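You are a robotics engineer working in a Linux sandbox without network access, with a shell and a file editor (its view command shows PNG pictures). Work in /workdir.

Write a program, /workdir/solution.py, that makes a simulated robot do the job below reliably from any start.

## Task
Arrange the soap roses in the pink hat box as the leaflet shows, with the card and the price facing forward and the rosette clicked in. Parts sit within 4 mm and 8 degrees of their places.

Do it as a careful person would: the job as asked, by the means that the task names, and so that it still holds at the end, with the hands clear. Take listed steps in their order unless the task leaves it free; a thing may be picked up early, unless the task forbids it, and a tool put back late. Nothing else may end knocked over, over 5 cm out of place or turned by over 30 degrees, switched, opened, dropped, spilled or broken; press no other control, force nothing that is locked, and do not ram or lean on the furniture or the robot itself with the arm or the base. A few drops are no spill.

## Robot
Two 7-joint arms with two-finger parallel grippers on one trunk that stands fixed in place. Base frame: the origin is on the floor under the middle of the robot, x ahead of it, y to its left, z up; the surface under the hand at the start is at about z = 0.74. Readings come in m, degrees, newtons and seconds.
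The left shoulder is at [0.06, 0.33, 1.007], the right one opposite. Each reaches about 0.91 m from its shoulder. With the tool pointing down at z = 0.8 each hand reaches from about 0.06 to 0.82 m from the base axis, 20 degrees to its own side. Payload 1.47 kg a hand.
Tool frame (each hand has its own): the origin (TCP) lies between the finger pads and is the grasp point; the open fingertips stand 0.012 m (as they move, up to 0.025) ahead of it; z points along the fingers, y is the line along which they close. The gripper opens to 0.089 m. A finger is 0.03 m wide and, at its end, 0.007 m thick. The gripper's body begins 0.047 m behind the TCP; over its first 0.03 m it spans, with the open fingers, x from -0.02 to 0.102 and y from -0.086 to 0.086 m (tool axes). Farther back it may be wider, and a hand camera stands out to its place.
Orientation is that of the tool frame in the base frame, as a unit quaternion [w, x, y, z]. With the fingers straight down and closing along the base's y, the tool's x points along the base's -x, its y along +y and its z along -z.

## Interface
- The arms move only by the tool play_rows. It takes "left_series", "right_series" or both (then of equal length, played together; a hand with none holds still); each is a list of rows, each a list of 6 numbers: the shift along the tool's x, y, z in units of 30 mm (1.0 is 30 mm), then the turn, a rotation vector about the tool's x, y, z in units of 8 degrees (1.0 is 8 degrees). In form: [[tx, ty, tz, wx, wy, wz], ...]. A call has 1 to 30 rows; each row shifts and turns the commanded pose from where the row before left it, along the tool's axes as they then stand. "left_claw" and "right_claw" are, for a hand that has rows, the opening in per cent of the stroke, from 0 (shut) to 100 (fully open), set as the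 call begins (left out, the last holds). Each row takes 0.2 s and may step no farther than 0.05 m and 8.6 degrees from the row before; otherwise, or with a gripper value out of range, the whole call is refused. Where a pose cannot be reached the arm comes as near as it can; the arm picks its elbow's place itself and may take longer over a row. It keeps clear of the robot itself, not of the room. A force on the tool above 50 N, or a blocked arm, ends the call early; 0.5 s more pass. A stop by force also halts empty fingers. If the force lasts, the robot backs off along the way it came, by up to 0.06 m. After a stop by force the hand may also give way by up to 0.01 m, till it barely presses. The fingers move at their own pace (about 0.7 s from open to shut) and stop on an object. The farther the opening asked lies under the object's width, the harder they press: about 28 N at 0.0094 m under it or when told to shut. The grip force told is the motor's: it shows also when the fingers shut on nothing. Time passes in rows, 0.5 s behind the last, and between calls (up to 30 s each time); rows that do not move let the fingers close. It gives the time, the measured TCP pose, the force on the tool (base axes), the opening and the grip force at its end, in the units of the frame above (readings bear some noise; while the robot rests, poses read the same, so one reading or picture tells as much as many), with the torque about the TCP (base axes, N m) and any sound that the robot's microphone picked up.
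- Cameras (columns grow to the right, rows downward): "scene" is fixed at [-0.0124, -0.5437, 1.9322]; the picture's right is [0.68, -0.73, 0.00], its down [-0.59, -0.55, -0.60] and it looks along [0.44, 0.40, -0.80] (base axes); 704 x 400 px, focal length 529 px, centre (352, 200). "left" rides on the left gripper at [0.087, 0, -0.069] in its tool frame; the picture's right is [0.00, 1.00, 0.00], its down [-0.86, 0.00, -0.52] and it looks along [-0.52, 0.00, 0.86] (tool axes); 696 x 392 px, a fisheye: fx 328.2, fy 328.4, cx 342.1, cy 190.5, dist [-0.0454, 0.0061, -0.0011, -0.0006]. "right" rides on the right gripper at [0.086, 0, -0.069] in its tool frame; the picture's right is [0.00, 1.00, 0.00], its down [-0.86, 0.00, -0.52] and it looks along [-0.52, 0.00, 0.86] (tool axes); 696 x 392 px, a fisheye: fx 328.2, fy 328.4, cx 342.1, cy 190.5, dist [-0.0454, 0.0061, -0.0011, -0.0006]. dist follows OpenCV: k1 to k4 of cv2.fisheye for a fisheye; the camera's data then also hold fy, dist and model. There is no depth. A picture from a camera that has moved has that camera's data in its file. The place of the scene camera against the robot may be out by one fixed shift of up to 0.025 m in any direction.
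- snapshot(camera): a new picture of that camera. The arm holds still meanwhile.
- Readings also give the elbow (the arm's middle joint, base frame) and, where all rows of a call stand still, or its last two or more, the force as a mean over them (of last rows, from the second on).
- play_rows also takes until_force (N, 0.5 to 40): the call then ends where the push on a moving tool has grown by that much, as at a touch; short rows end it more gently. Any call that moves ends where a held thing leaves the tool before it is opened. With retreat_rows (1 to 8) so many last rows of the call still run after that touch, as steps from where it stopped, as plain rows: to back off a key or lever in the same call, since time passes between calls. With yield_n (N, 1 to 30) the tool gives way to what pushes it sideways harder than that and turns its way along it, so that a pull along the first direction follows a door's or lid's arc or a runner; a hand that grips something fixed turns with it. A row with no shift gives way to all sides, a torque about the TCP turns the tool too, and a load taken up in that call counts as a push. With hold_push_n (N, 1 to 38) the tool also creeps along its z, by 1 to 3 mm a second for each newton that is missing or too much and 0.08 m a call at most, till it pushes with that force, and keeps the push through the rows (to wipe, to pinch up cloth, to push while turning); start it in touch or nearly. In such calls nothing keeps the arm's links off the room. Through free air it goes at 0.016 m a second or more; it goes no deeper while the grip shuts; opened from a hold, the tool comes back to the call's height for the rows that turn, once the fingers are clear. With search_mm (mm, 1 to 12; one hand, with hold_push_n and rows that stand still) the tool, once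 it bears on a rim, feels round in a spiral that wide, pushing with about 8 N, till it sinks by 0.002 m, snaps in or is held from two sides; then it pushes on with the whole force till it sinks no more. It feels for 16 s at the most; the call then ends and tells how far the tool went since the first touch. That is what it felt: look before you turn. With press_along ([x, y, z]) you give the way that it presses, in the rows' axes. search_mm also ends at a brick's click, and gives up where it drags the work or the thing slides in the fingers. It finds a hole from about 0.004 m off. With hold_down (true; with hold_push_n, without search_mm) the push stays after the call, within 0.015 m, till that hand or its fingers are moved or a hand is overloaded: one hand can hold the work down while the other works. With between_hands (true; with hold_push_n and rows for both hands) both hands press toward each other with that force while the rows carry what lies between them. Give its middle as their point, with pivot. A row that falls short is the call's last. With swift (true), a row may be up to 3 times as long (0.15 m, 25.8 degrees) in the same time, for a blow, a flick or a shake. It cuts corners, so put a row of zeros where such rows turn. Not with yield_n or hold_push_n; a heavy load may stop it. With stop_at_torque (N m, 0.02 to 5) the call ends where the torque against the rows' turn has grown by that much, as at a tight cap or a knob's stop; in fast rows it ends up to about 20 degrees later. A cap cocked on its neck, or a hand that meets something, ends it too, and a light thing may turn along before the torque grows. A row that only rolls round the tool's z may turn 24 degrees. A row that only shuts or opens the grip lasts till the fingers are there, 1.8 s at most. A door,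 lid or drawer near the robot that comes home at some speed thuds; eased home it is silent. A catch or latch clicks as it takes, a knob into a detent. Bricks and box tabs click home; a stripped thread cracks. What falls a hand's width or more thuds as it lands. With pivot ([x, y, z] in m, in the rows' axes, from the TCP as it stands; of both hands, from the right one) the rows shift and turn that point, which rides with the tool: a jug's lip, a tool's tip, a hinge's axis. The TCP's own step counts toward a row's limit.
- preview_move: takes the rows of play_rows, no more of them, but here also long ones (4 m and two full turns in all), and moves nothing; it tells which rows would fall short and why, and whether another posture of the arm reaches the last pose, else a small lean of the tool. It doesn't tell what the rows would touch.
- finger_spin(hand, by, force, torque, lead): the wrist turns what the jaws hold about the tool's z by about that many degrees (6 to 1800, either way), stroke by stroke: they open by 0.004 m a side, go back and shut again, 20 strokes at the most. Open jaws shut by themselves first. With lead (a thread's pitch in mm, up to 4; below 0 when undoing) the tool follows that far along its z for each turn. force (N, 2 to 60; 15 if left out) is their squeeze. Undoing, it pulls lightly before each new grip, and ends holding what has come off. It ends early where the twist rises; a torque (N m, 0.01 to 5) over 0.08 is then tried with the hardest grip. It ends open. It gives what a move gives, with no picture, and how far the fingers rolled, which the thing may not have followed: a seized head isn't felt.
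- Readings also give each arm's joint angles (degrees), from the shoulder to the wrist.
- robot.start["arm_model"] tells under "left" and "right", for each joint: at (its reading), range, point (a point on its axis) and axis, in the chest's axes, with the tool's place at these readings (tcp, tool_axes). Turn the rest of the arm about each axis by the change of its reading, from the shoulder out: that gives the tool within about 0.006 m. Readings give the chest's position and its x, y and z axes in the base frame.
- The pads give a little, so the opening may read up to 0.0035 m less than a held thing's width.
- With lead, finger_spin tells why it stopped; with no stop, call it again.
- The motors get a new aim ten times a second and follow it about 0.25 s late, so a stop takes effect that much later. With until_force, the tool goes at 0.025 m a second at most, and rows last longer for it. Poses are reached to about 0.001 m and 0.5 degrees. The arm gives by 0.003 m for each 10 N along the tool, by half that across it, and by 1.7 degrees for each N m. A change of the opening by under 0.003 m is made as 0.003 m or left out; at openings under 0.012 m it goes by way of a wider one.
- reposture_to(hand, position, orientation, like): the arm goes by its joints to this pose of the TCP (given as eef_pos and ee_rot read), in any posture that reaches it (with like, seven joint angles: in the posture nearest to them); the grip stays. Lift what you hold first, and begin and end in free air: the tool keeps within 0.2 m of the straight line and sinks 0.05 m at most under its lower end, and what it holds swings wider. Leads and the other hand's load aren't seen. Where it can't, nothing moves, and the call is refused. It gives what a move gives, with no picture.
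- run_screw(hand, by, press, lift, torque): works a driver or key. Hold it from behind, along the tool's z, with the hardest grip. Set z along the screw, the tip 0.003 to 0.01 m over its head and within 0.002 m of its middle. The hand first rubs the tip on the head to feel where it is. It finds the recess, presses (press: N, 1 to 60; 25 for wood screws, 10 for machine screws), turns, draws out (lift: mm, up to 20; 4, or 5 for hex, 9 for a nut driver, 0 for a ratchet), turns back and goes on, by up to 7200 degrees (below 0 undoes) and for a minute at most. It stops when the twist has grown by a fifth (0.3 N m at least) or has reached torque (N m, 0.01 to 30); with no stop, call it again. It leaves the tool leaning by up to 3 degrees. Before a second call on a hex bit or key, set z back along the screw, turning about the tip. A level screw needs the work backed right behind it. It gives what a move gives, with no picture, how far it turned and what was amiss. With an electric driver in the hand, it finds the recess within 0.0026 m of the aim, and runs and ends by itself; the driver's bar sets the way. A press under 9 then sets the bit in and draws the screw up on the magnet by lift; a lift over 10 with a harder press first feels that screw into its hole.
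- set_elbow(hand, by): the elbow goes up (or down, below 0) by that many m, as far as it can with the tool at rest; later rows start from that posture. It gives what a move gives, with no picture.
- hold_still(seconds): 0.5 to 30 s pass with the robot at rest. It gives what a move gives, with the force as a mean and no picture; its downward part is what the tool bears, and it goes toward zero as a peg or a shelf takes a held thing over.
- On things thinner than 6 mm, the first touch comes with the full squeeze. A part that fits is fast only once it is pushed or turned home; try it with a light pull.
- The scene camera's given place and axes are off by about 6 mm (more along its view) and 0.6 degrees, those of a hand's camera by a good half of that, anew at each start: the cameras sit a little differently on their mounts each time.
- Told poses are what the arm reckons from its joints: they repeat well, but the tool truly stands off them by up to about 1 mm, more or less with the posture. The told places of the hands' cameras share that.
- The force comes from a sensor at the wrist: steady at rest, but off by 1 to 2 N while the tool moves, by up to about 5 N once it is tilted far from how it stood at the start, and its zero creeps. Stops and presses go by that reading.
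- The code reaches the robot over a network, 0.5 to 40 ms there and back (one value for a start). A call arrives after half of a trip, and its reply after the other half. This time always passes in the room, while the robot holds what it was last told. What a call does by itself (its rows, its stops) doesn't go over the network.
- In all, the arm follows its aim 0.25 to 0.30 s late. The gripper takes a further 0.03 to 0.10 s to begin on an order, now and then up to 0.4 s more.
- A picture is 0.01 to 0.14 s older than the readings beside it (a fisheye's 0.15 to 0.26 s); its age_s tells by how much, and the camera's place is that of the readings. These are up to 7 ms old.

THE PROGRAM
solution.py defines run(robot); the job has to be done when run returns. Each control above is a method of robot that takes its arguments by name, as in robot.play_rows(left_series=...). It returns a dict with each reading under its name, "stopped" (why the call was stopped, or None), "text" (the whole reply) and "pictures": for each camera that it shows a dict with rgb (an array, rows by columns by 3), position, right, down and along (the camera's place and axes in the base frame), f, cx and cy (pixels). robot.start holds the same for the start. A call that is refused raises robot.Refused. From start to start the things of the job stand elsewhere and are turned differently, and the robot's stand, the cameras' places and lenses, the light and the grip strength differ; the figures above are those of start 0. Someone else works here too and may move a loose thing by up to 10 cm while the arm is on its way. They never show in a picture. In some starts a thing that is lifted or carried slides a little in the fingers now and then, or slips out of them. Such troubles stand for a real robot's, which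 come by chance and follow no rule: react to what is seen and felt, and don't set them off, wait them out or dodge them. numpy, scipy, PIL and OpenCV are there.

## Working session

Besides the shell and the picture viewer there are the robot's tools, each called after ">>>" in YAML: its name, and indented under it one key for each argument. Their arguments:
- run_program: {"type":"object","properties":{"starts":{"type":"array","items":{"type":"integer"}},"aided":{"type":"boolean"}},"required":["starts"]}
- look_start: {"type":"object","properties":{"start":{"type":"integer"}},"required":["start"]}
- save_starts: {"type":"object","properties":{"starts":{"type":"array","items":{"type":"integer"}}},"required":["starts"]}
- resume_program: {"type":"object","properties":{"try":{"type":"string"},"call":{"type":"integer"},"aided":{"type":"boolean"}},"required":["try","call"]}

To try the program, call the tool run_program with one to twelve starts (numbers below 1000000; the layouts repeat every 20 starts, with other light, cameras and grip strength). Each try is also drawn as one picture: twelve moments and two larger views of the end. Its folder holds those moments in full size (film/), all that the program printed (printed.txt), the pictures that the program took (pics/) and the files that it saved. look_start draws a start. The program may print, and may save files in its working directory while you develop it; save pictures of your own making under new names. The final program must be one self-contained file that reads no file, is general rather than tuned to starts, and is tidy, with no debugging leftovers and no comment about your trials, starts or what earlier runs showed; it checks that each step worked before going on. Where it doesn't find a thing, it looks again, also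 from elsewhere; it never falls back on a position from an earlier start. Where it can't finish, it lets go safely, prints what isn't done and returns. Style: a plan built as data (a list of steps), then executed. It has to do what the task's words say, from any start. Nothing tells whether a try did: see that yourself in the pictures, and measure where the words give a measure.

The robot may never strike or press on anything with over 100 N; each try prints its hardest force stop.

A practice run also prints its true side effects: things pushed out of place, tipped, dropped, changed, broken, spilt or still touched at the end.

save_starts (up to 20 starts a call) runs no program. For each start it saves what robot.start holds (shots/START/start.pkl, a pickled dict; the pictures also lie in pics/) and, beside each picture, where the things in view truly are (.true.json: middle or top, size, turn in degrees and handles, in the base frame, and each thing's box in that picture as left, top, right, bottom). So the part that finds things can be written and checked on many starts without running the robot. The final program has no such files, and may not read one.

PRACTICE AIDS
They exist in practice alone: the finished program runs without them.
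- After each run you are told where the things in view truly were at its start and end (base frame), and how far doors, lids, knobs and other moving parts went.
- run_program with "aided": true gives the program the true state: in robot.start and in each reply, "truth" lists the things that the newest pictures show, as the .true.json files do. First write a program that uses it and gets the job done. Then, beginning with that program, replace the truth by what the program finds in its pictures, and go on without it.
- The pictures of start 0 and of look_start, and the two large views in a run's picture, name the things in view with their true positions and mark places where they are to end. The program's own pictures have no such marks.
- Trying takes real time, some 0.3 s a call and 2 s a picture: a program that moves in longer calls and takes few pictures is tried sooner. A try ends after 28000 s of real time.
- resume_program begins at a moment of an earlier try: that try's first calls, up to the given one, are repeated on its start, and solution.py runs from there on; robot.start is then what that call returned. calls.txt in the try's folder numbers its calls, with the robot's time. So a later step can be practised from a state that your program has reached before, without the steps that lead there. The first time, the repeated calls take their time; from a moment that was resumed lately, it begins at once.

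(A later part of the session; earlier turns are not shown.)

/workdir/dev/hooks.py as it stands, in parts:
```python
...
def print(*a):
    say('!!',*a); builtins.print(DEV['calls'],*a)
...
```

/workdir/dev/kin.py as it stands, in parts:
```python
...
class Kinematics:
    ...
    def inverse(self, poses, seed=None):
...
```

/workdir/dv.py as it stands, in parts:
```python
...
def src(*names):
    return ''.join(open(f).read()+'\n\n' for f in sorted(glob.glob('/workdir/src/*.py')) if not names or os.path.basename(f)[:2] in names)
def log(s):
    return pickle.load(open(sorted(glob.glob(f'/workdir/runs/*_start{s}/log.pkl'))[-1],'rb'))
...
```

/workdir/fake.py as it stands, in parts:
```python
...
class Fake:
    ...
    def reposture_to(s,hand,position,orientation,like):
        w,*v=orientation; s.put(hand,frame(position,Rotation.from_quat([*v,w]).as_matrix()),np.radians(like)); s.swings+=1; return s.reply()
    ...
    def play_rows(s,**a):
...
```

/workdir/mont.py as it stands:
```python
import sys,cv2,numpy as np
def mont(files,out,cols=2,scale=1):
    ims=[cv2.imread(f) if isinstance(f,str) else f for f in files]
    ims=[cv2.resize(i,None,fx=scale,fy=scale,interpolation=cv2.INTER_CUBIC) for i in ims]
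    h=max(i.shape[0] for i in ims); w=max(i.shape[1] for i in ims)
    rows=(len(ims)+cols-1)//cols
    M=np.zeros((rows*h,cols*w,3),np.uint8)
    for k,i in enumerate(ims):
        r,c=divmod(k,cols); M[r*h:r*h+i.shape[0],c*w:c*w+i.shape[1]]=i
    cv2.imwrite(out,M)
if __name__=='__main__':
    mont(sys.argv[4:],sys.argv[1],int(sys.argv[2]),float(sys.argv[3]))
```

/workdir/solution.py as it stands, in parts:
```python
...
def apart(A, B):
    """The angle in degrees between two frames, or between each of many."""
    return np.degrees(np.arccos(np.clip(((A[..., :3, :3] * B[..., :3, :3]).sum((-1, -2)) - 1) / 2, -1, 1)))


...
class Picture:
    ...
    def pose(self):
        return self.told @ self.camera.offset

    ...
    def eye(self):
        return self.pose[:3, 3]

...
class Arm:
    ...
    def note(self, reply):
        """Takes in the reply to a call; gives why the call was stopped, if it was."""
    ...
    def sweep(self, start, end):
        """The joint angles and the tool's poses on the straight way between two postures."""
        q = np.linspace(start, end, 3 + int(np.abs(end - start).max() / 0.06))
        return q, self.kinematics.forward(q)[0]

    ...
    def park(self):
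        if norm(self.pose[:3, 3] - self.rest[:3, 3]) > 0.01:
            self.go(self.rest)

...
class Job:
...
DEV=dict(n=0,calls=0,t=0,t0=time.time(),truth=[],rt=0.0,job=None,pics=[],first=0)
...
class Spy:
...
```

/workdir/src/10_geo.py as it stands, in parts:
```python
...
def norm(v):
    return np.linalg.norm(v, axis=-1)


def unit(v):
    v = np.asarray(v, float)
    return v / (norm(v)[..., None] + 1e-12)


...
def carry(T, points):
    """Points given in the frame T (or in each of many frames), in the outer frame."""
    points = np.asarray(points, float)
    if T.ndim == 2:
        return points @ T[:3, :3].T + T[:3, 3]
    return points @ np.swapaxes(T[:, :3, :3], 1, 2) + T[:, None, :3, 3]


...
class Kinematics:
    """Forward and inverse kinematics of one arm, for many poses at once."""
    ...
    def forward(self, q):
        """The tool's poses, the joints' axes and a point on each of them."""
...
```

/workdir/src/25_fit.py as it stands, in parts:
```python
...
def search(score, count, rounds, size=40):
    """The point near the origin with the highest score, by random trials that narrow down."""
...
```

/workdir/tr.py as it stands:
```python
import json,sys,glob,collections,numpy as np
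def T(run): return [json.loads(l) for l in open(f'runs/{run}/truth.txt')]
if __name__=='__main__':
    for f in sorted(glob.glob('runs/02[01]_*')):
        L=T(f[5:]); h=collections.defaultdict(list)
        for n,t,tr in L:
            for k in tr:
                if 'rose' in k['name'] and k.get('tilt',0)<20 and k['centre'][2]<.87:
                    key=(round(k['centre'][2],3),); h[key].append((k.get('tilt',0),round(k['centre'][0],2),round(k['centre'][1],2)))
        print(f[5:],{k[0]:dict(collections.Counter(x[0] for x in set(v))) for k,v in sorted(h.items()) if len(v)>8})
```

```bash
cd /workdir; grep "^\[\(49[3-9]\|50[0-2]\) " runs/023_start54/log.txt | cut -c1-420; sed -n '492,503p;540,551p' runs/023_start54/calls.txt; python - <<'E'
from tr import T
import cv2,numpy as np
L=T('023_start54')
for n,t,tr in L:
    if 496<=n<=502 or 541<=n<=551: print(n,t,[(k['name'][:9],k['centre'],k['yaw']) for k in tr if 'rose' not in k['name'] and 'riser' not in k['name']])
a=[cv2.resize(cv2.imread(f'runs/023_start54/film/{f}.png')[130:360,180:480],None,fx=2,fy=2) for f in ('04_322s','06_764s','07_942s')]
cv2.imwrite('v/a.png',np.hstack(a))
E
```

```text
[493 710s 738r] REFUSED reposture_to it found no way there; nothing moved {'hand': 'left', 'position': [0.646, -0.058, 0.977], 'orientation': [0.079, 0.022, 0.996, 0.027], 'like': [36.115, 48.696, -0.0, 45.479, -7.824, 80.155, -145.472]} [21.0, 7.7, 3.0, 125.5, 78.8, 60.3, -77.9]
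[494 710s 738r] REFUSED reposture_to it found no way there; nothing moved {'hand': 'left', 'position': [0.596, -0.025, 1.057], 'orientation': [0.079, 0.022, 0.996, 0.027], 'like': [36.295, 31.173, 0.158, 61.272, -7.901, 81.912, -145.391]} [21.0, 7.7, 3.0, 125.5, 78.8, 60.3, -77.9]
[496 711s 739r] REFUSED reposture_to it found no way there; nothing moved {'hand': 'left', 'position': [0.646, -0.058, 0.977], 'orientation': [0.079, 0.022, 0.996, 0.027], 'like': [36.115, 48.696, -0.0, 45.479, -7.824, 80.155, -145.472]} [20.6, 2.0, 2.8, 123.2, 74.5, 62.7, -69.1]
[500 722s 752r]   swing off [ 60.  37. -67.   2.   5.   8.  68.]
[500 722s 752r]   swing off [ 60.  37. -67.   2.   5.   8.  68.]
[502 722s 753r] !! cream rose in outer hole 4: the right arm found no free way
492 706.7 s play_rows
493 709.9 s reposture_to
494 711.0 s reposture_to
495 716.1 s reposture_to
496 718.7 s reposture_to
497 721.5 s reposture_to
498 722.5 s hold_still
499 722.5 s snapshot
500 725.4 s reposture_to
501 728.0 s reposture_to
502 730.0 s reposture_to
503 732.6 s reposture_to
540 787.9 s reposture_to
541 788.9 s reposture_to
542 792.2 s reposture_to
543 793.2 s hold_still
544 793.2 s snapshot
545 796.3 s reposture_to
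546 797.3 s hold_still
547 797.3 s snapshot
548 800.9 s play_rows
549 805.7 s play_rows
550 806.6 s play_rows
551 807.8 s play_rows
496 711.0 [('pink hat ', [0.619, 0.02, 0.781], -92.0)]
498 716.1 [('pink hat ', [0.619, 0.02, 0.781], -92.0)]
499 718.7 [('pink hat ', [0.619, 0.02, 0.781], -92.0)]
500 721.5 [('pink hat ', [0.617, 0.084, 0.781], -98.0)]
501 722.5 [('pink hat ', [0.617, 0.084, 0.781], -98.0)]
502 722.5 [('pink hat ', [0.617, 0.084, 0.781], -98.0)]
541 785.4 [('pink hat ', [0.617, 0.084, 0.781], -98.0)]
542 786.5 [('pink hat ', [0.617, 0.084, 0.781], -98.0)]
543 787.9 [('pink hat ', [0.617, 0.084, 0.781], -98.0)]
544 788.9 [('pink hat ', [0.617, 0.084, 0.781], -98.0)]
545 792.2 [('pink hat ', [0.617, 0.084, 0.781], -98.0)]
546 793.2 [('pink hat ', [0.617, 0.084, 0.781], -98.0)]
547 793.2 [('pink hat ', [0.617, 0.084, 0.781], -98.0), ('greeting ', [0.576, -0.214, 0.805], -133.0)]
548 796.3 [('pink hat ', [0.617, 0.084, 0.781], -98.0), ('greeting ', [0.576, -0.214, 0.805], -133.0)]
549 797.3 [('pink hat ', [0.617, 0.084, 0.781], -98.0), ('greeting ', [0.576, -0.214, 0.805], -133.0)]
550 797.3 [('pink hat ', [0.617, 0.084, 0.781], -98.0)]
551 800.9 [('pink hat ', [0.617, 0.084, 0.781], -98.0)]
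```

View /workdir/v/a.png

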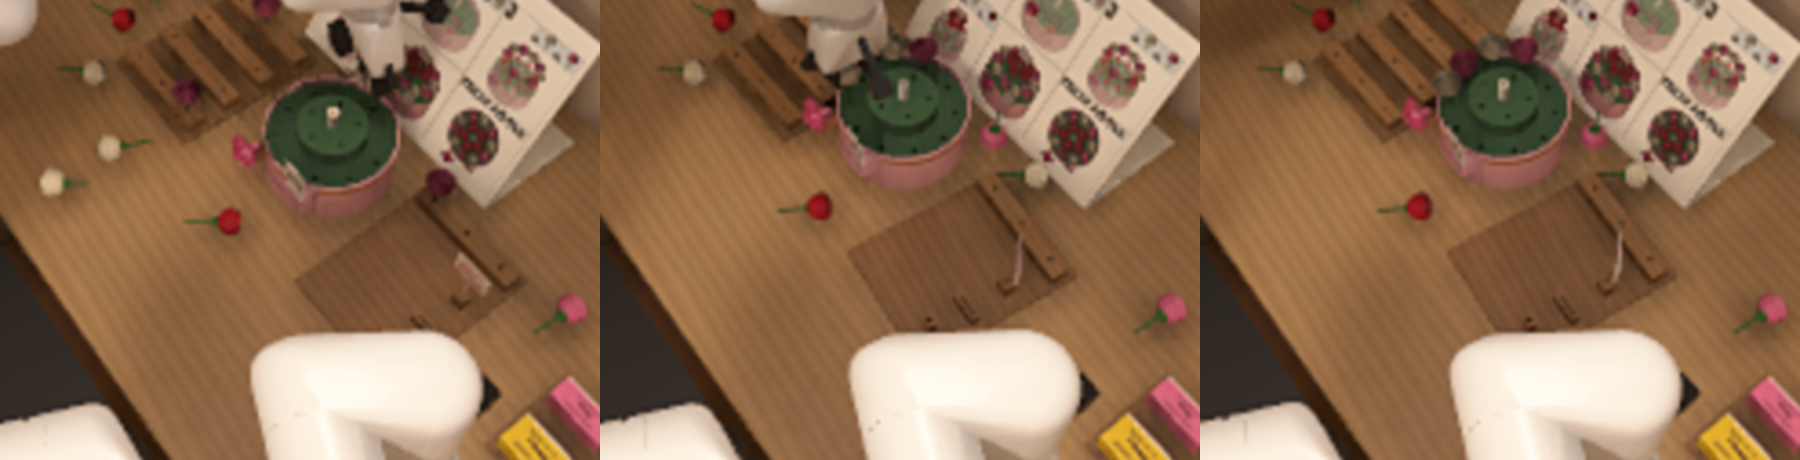

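```bash
cd /workdir; grep -H "swing off" runs/0[12]*/log.txt | sort -u | cut -c1-140; python - <<'E'
import re,glob,numpy as np
from dv import log
print(np.array(log(20)['start']['arm_model']['left']['range']).T, np.array(log(20)['start']['arm_model']['right']['range']).T)
seen=set()
for f in sorted(glob.glob('runs/02*/log.txt')):
    for l in open(f):
        m=re.search(r"^\[(\d+).*REFUSED reposture_to (.*?) \{'hand': '(\w+)', 'position': (\[.*?\]).*'like': (\[.*?\])\} (\[.*\])",l)
        if m:
            like=np.round(eval(m[5])).astype(int); now=np.round(eval(m[6])).astype(int)
            key=(f,int(m[1])//8)
            if key in seen: continue
            seen.add(key); print(f[5:16],m[1],m[3][0],m[2][:16],m[4],now,'->',like)
E
```

```text
runs/016_start41/log.txt:[76 100s 113r]   swing off [-9.  0.  9. -0. -0.  1.  0.]
runs/016_start43/log.txt:[74 101s 113r]   swing off [-10.  -0.  10.  -0.  -1.   1.   1.]
runs/021_start47/log.txt:[317 456s 460r]   swing off [ 46.  18. -54.   2.   1.   5.  44.]
runs/021_start48/log.txt:[334 506s 508r]   swing off [-49.  23.  58.  -1.  -6.  -3. -48.]
runs/021_start51/log.txt:[371 559s 593r]   swing off [-48.  23.  58.  -1.  -5.  -2. -49.]
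runs/023_start54/log.txt:[500 722s 752r]   swing off [ 60.  37. -67.   2.   5.   8.  68.]
runs/023_start56/log.txt:[386 579s 576r]   swing off [ 59.  43. -74.   1.   4.   3.  74.]
[[-175. -116. -175.   -3. -175.  -95. -175.]
 [ 175.  118.  175.  181.  175.  178.  175.]] [[-175. -116. -175.   -3. -175.  -95. -175.]
 [ 175.  118.  175.  181.  175.  178.  175.]]
020_start43 125 l it found no way  [0.37, 0.113, 0.951] [ 64  34   0 104 -81  36 130] -> [  17  -24    0  151   51   52 -105]
020_start43 339 l it found no way  [0.705, 0.02, 0.974] [ 52 -11   0 141  70  20  25] -> [ 23  54   0  36   8  83 -52]
021_start44 296 l it found no way  [0.66, 0.002, 0.975] [ 36  -7   4 134  54  38  91] -> [ 26  48   0  46   8  84 -61]
021_start45 566 r it found no way  [0.39, -0.108, 0.94] [ -2  60   0  52  -9  55 -58] -> [ 17 -19   0 148  53  51  73]
021_start47 368 r it found no way  [0.256, 0.225, 0.837] [ 25  40   1  63   3  76 -36] -> [ 83  43   0  79 -33  77  16]
021_start47 621 l it found no way  [0.593, 0.087, 0.998] [ 17 -33   0 122   0  91   4] -> [ 26  12   0 101  -4  55  33]
021_start47 624 l it found no way  [0.595, 0.091, 0.998] [ 10 -36  -7 123  -4  92  -9] -> [ 22  12   0 100   9  56 -38]
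021_start48 104 l it found no way  [0.406, -0.245, 0.853] [ 69  63  -2  41 -25  80 -73] -> [ 58  31   0 105 -76  15 -72]
021_start48 132 r it found no way  [0.48, 0.103, 0.914] [  35   -2    0  139   90   45 -128] -> [ 48  24   0  96 -10  55  61]
021_start49 257 l it found no way  [0.663, 0.036, 0.973] [ 34  -8   4 137  70  40  15] -> [ 25  49   0  43   3  89 -62]
021_start51 408 l it found no way  [0.645, -0.035, 0.976] [ 27  -4   8 130  59  50 -37] -> [  35   47    0   49  -10   81 -129]
023_start52 164 l it found no way  [0.475, 0.119, 0.913] [ 24  10   4 132  99  56  41] -> [  27    3    0  123    0   54 -153]
023_start52 168 l it found no way  [0.475, 0.119, 0.913] [ 16   5  -3 138  88  66  40] -> [  27    3    0  123    0   54 -153]
023_start52 326 l it found no way  [0.67, 0.034, 0.974] [ 18   8   6 126  80  60 -80] -> [  29   50    0   42  -10   88 -103]
023_start52 434 r it found no way  [0.57, 0.159, 0.974] [ 54 -13  -2 144  64  14 -24] -> [  47   50    0   45  -10   80 -134]
023_start52 963 l it found no way  [0.639, 0.06, 1.011] [ 36   7 -13 132  94  62   0] -> [ 26  41   0  50  -2  92 -73]
023_start53 107 l it found no way  [0.251, -0.156, 0.82] [ 57   7   6 136 -16  18 134] -> [ 85  37   0  95 -40  78  97]
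023_start53 113 l it found no way  [0.273, -0.185, 0.823] [ 56  -6   8 128  -6  38 125] -> [ 79  59   0  56 -27 102 100]
023_start54 493 l it found no way  [0.646, -0.058, 0.977] [ 21   8   3 126  79  60 -78] -> [  36   49    0   45   -8   80 -145]
023_start54 496 l it found no way  [0.646, -0.058, 0.977] [ 21   2   3 123  74  63 -69] -> [  36   49    0   45   -8   80 -145]
023_start54 1010 r it found no way  [0.699, 0.065, 0.976] [ 44 -10   3 138  39  28 -19] -> [ 27  60   0  30  15  78 140]
023_start54 1016 r it found no way  [0.695, 0.072, 0.976] [ 39 -17   4 125  28  47  -6] -> [  34   53    0   42   -7   70 -150]
023_start54 1296 r it found no way  [0.652, 0.053, 1.011] [ 23   8   1 125  80  62 100] -> [ 31  47   0  44   7  81 -23]
023_start54 1342 r it found no way  [0.608, 0.129, 1.008] [ 44 -10   3 137  38  28 -17] -> [  46   47    0   47  -21   78 -123]
023_start54 1345 r it found no way  [0.608, 0.129, 1.008] [ 42 -14   4 132  31  37  -9] -> [  46   47    0   47  -21   78 -123]
023_start54 1352 r it found no way  [0.608, 0.129, 1.008] [ 39 -17   4 115  24  55   0] -> [  46   47    0   47  -21   78 -123]
023_start54 1475 l it found no way  [0.287, -0.226, 0.821] [ 27   3   2 105 -20  83   5] -> [ 82  48   0  77 -39  78  34]
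023_start56 351 r it found no way  [0.649, -0.061, 1.055] [ 22   8   2 125  79  61 101] -> [ 22  30   0  64   7  78 -24]
023_start56 353 r it found no way  [0.704, -0.036, 0.975] [ 14   3  -5 131  71  71  97] -> [ 22  47   0  49   7  76 -24]
```

```bash
cd /workdir; cat > t4.py <<'E'
from dv import *
exec(src())
import re
st=log(20)['start']; K={h:Kinematics(st['arm_model'][h],np.array(st['chest position'])) for h in ('left','right')}
for f in sorted(glob.glob('runs/02*/log.txt')):
    seen=set()
    for l in open(f):
        m=re.search(r"^\[(\d+).*REFUSED reposture_to (.*?) \{'hand': '(\w+)', 'position': (\[.*?\]).*'like': (\[.*?\])\} (\[.*\])",l)
        if m:
            like=np.radians(eval(m[5])); now=np.radians(eval(m[6]))
            key=(f,int(m[1])//8)
            if key in seen: continue
            seen.add(key)
            T,_,J=K[m[3]].forward(np.linspace(now,like,30)); w=T[:,:3,3]
            d=unit(w[-1]-w[0]); dev=norm(np.cross(w-w[0],d)).max()
            fl=carry(T,[[0,0,-.25]])[:,0]
            print(f[5:16],m[1],m[3][0],'from',w[0].round(2),'to',w[-1].round(2),'sink %.3f dev %.3f'%(min(w[[0,-1],2])-w[:,2].min(),dev),'rise %.3f'%(w[:,2].max()-max(w[[0,-1],2])),'err %.3f'%norm(w[-1]-eval(m[4])),'dq',np.degrees(np.abs(like-now).max()).round())
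E
python t4.py
```

```text
020_start43 125 l from [ 0.42 -0.22  0.83] to [0.37 0.11 0.95] sink 0.000 dev 0.076 rise 0.000 err 0.000 dq 235.0
020_start43 339 l from [ 0.36 -0.07  0.97] to [0.71 0.02 0.97] sink 0.000 dev 0.132 rise 0.058 err 0.000 dq 105.0
021_start44 296 l from [ 0.39 -0.05  0.97] to [0.66 0.   0.97] sink 0.000 dev 0.070 rise 0.035 err 0.000 dq 152.0
021_start45 566 r from [ 0.82 -0.39  0.83] to [ 0.39 -0.11  0.94] sink 0.000 dev 0.078 rise 0.009 err 0.001 dq 130.0
021_start47 368 r from [ 0.65 -0.03  0.95] to [0.26 0.22 0.84] sink 0.000 dev 0.043 rise 0.000 err 0.001 dq 57.0
021_start47 621 l from [0.35 0.24 1.12] to [0.59 0.09 1.  ] sink 0.000 dev 0.026 rise 0.000 err 0.001 dq 45.0
021_start47 624 l from [0.35 0.34 1.12] to [0.59 0.09 1.  ] sink 0.000 dev 0.035 rise 0.000 err 0.001 dq 48.0
021_start48 104 l from [ 0.42 -0.28  0.86] to [ 0.41 -0.25  0.85] sink 0.000 dev 0.068 rise 0.021 err 0.001 dq 64.0
021_start48 132 r from [0.39 0.05 0.93] to [0.48 0.1  0.91] sink 0.010 dev 0.036 rise 0.000 err 0.001 dq 188.0
021_start49 257 l from [ 0.39 -0.04  0.97] to [0.66 0.04 0.97] sink 0.000 dev 0.083 rise 0.039 err 0.001 dq 94.0
021_start51 408 l from [ 0.39 -0.05  0.97] to [ 0.64 -0.04  0.98] sink 0.000 dev 0.041 rise 0.016 err 0.000 dq 92.0
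023_start52 164 l from [ 0.45 -0.05  0.92] to [0.47 0.12 0.91] sink 0.020 dev 0.049 rise 0.000 err 0.000 dq 194.0
023_start52 168 l from [0.45 0.05 0.92] to [0.47 0.12 0.91] sink 0.027 dev 0.057 rise 0.000 err 0.000 dq 193.0
023_start52 326 l from [ 0.45 -0.04  0.96] to [0.67 0.03 0.97] sink 0.003 dev 0.036 rise 0.000 err 0.000 dq 90.0
023_start52 434 r from [0.38 0.05 0.97] to [0.57 0.16 0.97] sink 0.000 dev 0.110 rise 0.044 err 0.000 dq 110.0
023_start52 963 l from [ 0.45 -0.04  0.96] to [0.64 0.06 1.01] sink 0.000 dev 0.044 rise 0.000 err 0.001 dq 96.0
023_start53 107 l from [ 0.29 -0.12  0.86] to [ 0.25 -0.16  0.82] sink 0.011 dev 0.016 rise 0.000 err 0.001 dq 59.0
023_start53 113 l from [ 0.29 -0.12  0.98] to [ 0.27 -0.18  0.82] sink 0.000 dev 0.027 rise 0.000 err 0.000 dq 72.0
023_start54 493 l from [ 0.45 -0.03  0.96] to [ 0.65 -0.06  0.98] sink 0.003 dev 0.033 rise 0.000 err 0.001 dq 87.0
023_start54 496 l from [ 0.45 -0.03  1.02] to [ 0.65 -0.06  0.98] sink 0.003 dev 0.027 rise 0.000 err 0.001 dq 82.0
023_start54 1010 r from [0.38 0.05 0.97] to [0.7  0.07 0.98] sink 0.000 dev 0.086 rise 0.048 err 0.000 dq 159.0
023_start54 1016 r from [0.38 0.05 1.09] to [0.69 0.07 0.98] sink 0.000 dev 0.057 rise 0.007 err 0.001 dq 145.0
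023_start54 1296 r from [0.45 0.04 0.96] to [0.65 0.05 1.01] sink 0.000 dev 0.034 rise 0.000 err 0.001 dq 123.0
023_start54 1342 r from [0.38 0.05 0.97] to [0.61 0.13 1.01] sink 0.000 dev 0.059 rise 0.000 err 0.000 dq 106.0
023_start54 1345 r from [0.38 0.05 1.03] to [0.61 0.13 1.01] sink 0.000 dev 0.045 rise 0.015 err 0.000 dq 114.0
023_start54 1352 r from [0.38 0.05 1.15] to [0.61 0.13 1.01] sink 0.000 dev 0.031 rise 0.000 err 0.000 dq 123.0
023_start54 1475 l from [0.49 0.19 1.02] to [ 0.29 -0.23  0.82] sink 0.000 dev 0.069 rise 0.000 err 0.000 dq 55.0
023_start56 351 r from [0.45 0.04 0.96] to [ 0.65 -0.06  1.05] sink 0.000 dev 0.024 rise 0.000 err 0.001 dq 124.0
023_start56 353 r from [ 0.45 -0.07  0.96] to [ 0.7  -0.04  0.97] sink 0.000 dev 0.012 rise 0.000 err 0.000 dq 121.0
```

```bash
cd /workdir; cat mk.py; cat > dev/x1.py <<'E'

def run(robot):
    robot=Spy(robot)
    job=Job(robot,[]); L,Rr=job.arms
    def rep(arm,q):
        q=np.radians(q); T=arm.kinematics.forward(q[None])[0][0]
        x,y,z,w=Rotation.from_matrix(T[:3,:3]).as_quat().tolist()
        try:
            arm.note(robot.reposture_to(hand=arm.name,position=T[:3,3].tolist(),orientation=[w,x,y,z],like=np.degrees(q).tolist())); arm.aim=T
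            return np.degrees(arm.q-q).round().astype(int)
        except robot.Refused: return 'REFUSED'
    def rows(arm,q):
        q=np.radians(q); t0=DEV['t']
        qs,P=arm.sweep(arm.q,q); step=1
        P=P@np.eye(4); P[0]=arm.aim
        D=inverse(P[:-1])@P[1:]
        R=np.c_[D[:,:3,3]/.03,np.degrees(Rotation.from_matrix(D[:,:3,:3]).as_rotvec())/8]
        for k in range(0,len(R),30):
            r=robot.play_rows(**{arm.name+'_series':R[k:k+30].tolist()}); st=arm.note(r)
            if st or 'short' in r['text']: builtins.print('   ',st,r['text'][:300])
        arm.aim=P[-1]
        return np.degrees(arm.q-q).round().astype(int),'err %.1f %.1f'%(norm(arm.pose[:3,3]-P[-1][:3,3])*1000,apart(arm.pose,P[-1])),len(R),'%.1fs'%(DEV['t']-t0)
    for a in job.arms: a.park()
    rest={a:np.degrees(a.q) for a in job.arms}
    cases=[(L,[21,8,3,126,79,60,-78],[36,49,0,45,-8,80,-145]),(L,[24,10,4,132,99,56,41],[27,3,0,123,0,54,-153]),(L,[52,-11,0,141,70,20,25],[23,54,0,36,8,83,-52]),
           (Rr,[22,8,2,125,79,61,101],[22,30,0,64,7,78,-24]),(Rr,[44,-10,3,137,38,28,-17],[46,47,0,47,-21,78,-123])]
    for arm,a,b in cases:
        a,b=np.array(a,float),np.array(b,float)
        builtins.print(arm.name,a,b)
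        builtins.print(' to a',rep(arm,a))
        for f in (1,.9,.75,.5,.25):
            r=rep(arm,a+(b-a)*f); builtins.print('  ',f,r)
            if not isinstance(r,str): break
        builtins.print('   then b',rep(arm,b))
        builtins.print(' rows rest',rows(arm,rest[arm]))
        builtins.print(' rows a',rows(arm,a))
        builtins.print(' rows b',rows(arm,b))
        builtins.print(' rows rest',rows(arm,rest[arm]))
        builtins.print(' rep rest',rep(arm,rest[arm]))
E
python mk.py; cat dev/x1.py >> solution.py
```

```text
import sys
from dv import src
s=src().rstrip()+'\n'
if 'final' not in sys.argv:
    s+=open('dev/hooks.py').read()
    for f in sys.argv[1:]: s+='\n'+(open(f).read() if f.endswith('.py') else f)+'\n'
open('solution.py','w').write(s); compile(s,'solution.py','exec'); print(len(s.splitlines()),'lines')
1905 lines
```

>>> run_program:
  starts: [0]
  aided: true

```text
start 0: the program ran to its end; ended at 190 s after 52 calls; force stops 0; side effects: none; picture: runs/024_start0/film.png
truly, at the start (base frame, m): pink hat box middle [0.616, 0.036, 0.781], turned -81.0 degrees; green foam riser middle [0.38, -0.041, 0.769], turned 19.0 degrees; pink soap rose middle [0.456, -0.395, 0.759], turned -27.0 degrees; cream soap rose middle [0.332, 0.179, 0.759], turned -52.0 degrees; pink soap rose middle [0.784, 0.373, 0.759], turned 36.0 degrees; cream soap rose middle [0.393, 0.386, 0.759], turned 89.0 degrees; pink soap rose middle [0.496, 0.207, 0.789], turned -91.0 degrees; cream soap rose middle [0.582, 0.447, 0.759], turned -171.0 degrees; pink soap rose middle [0.7, 0.337, 0.789], turned -91.0 degrees; cream soap rose middle [0.628, 0.203, 0.789], turned -91.0 degrees; pink soap rose middle [0.321, -0.188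, 0.759], turned 44.0 degrees; cream soap rose middle [0.407, 0.305, 0.756], turned 159.0 degrees; red soap rose middle [0.565, 0.272, 0.789], turned -91.0 degrees; red soap rose middle [0.564, 0.338, 0.789], turned -91.0 degrees; red soap rose middle [0.563, 0.205, 0.789], turned -91.0 degrees; red soap rose middle [0.683, 0.446, 0.759], turned 169.0 degrees
truly, at the end (base frame, m): pink hat box middle [0.616, 0.036, 0.781], turned -81.0 degrees; green foam riser middle [0.38, -0.041, 0.769], turned 19.0 degrees; pink soap rose middle [0.456, -0.395, 0.759], turned -27.0 degrees; cream soap rose middle [0.332, 0.179, 0.759], turned -52.0 degrees; pink soap rose middle [0.784, 0.373, 0.759], turned 36.0 degrees; cream soap rose middle [0.393, 0.386, 0.759], turned 89.0 degrees; pink soap rose middle [0.496, 0.207, 0.789], turned -91.0 degrees; cream soap rose middle [0.582, 0.447, 0.759], turned -171.0 degrees; pink soap rose middle [0.7, 0.337, 0.789], turned -91.0 degrees; cream soap rose middle [0.628, 0.203, 0.789], turned -91.0 degrees; pink soap rose middle [0.321, -0.188, 0.759], turned 44.0 degrees; cream soap rose middle [0.407, 0.305, 0.756], turned 159.0 degrees; red soap rose middle [0.565, 0.272, 0.789], turned -91.0 degrees; red soap rose middle [0.564, 0.338, 0.789], turned -91.0 degrees; red soap rose middle [0.563, 0.205, 0.789], turned -91.0 degrees; red soap rose middle [0.683, 0.446, 0.759], turned 169.0 degrees
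9.    0.   45.   -8.   80. -145.]
 to a [0 0 0 0 0 0 0]
   1 [ 2  0 -3  0  3  0 -1]
   then b [ 2  0 -4  0  3  0 -1]
 rows rest (array([ 21,  -2, -14,   0,  -9,   1,  12]), 'err 0.8 0.3', 37, '8.5s')
 rows a (array([ 15,   0, -16,   0,   1,   2,   0]), 'err 0.5 0.0', 27, '6.0s')
 rows b (array([  7,   2, -16,  -1,  13,   1,  -5]), 'err 1.5 0.3', 27, '6.0s')
 rows rest (array([ 35,  -5, -22,  -1, -16,   3,  20]), 'err 1.2 0.3', 38, '8.7s')
 rep rest [0 0 0 0 0 0 0]
left [ 24.  10.   4. 132.  99.  56.  41.] [  27.    3.    0.  123.    0.   54. -153.]
 to a [-1  0  1  0  0  0  0]
   1 [-6  0  7  0 -1  0  0]
   then b [-6  0  7  0 -1  0  0]
 rows rest (array([ 7,  0, -4,  0, -3,  0,  4]), 'err 0.3 0.2', 39, '9.0s')
 rows a (array([-12,   0,  13,   0,  -1,  -2,   0]), 'err 0.4 0.3', 31, '7.3s')
 rows b (array([-17,   0,  17,   0,  -1,   0,   1]), 'err 0.6 0.3', 58, '12.7s')
 rows rest (array([-8,  0,  5,  0,  4,  0, -4]), 'err 0.7 0.3', 39, '9.0s')
 rep rest [0 0 0 0 0 0 0]
left [ 52. -11.   0. 141.  70.  20.  25.] [ 23.  54.   0.  36.   8.  83. -52.]
 to a [-1  0  1  0  0  0  0]
   1 [ 1  1 -4 -1  4  1 -1]
   then b [ 1  1 -4 -1  4  1 -1]
 rows rest (array([ 18,  -2, -12,   0,  -8,   1,   9]), 'err 1.0 0.3', 30, '6.5s')
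 rows a (array([-21,  -1,  19,   0,   4,   4,  -2]), 'err 0.8 0.2', 24, '5.4s')
 rows b (array([-1, -1,  4,  2, -3, -1,  1]), 'err 0.6 0.4', 32, '7.8s')
 rows rest (array([ 18,  -2, -12,   0,  -8,   1,  10]), 'err 1.7 0.4', 29, '6.4s')
 rep rest [0 0 0 0 0 0 0]
right [ 22.   8.   2. 125.  79.  61. 101.] [ 22.  30.   0.  64.   7.  78. -24.]
 to a [ 1  0 -1  0  0  0  0]
   1 [-1  0  2  0 -1  0  0]
   then b [-1  0  2  0 -1  0  1]
 rows rest (array([ 20,  -2, -13,   0,  -9,   1,  11]), 'err 0.2 0.3', 22, '5.0s')
 rows a (array([-9,  0, 10,  0, -1, -1,  0]), 'err 1.3 0.3', 35, '8.1s')
 rows b (array([-7,  0, 12,  0, -6,  0,  3]), 'err 1.0 0.2', 38, '8.7s')
 rows rest (array([12, -1, -8,  0, -5,  0,  6]), 'err 1.6 0.4', 23, '5.2s')
 rep rest [0 0 0 0 0 0 0]
right [ 44. -10.   3. 137.  38.  28. -17.] [  46.   47.    0.   47.  -21.   78. -123.]
 to a [-2  0  2  0  1  1  0]
   1 [0 0 0 1 0 0 0]
   then b [0 0 0 1 0 0 0]
 rows rest (array([ 24,  -2, -15,   0, -11,   2,  13]), 'err 0.3 0.3', 30, '6.7s')
 rows a (array([-2,  0,  2,  0,  0,  0,  0]), 'err 0.7 0.4', 20, '4.6s')
 rows b (array([-2,  0,  4,  0, -3,  0,  1]), 'err 1.1 0.3', 32, '7.5s')
 rows rest (array([ 25,  -3, -16,   0, -11,   2,  14]), 'err 1.1 0.2', 30, '6.6s')
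 rep rest [0 0 0 0 0 0 0]
```

```bash
cd /workdir && ls && wc -l src/*.py dev/*.py
```

```text
a.txt
b.txt
ba.py
cal.pkl
dbg1.py
dbg2.py
dbg3.py
dbg4.py
dev
dv.py
ed.py
fake.py
lg.sh
mk.py
mont.py
pics
runs
shots
solution.py
src
start0
t1.py
t2.py
t3.py
t4.py
tools.py
tr.py
v
x005.pkl
   162 src/10_geo.py
    33 src/15_const.py
   113 src/17_things.py
   125 src/20_pic.py
    96 src/25_fit.py
   170 src/30_find.py
    72 src/32_loose.py
    51 src/40_scene.py
   298 src/50_arm.py
   105 src/60_grips.py
   517 src/70_job.py
    64 src/90_plan.py
    76 dev/base.py
     8 dev/e1.py
    17 dev/e2.py
    12 dev/e3.py
    46 dev/e4.py
    30 dev/e5.py
    26 dev/e6.py
    30 dev/e7.py
    27 dev/e8.py
    16 dev/e9.py
    42 dev/f1.py
    77 dev/hooks.py
    59 dev/kin.py
    39 dev/x1.py
  2311 total
```

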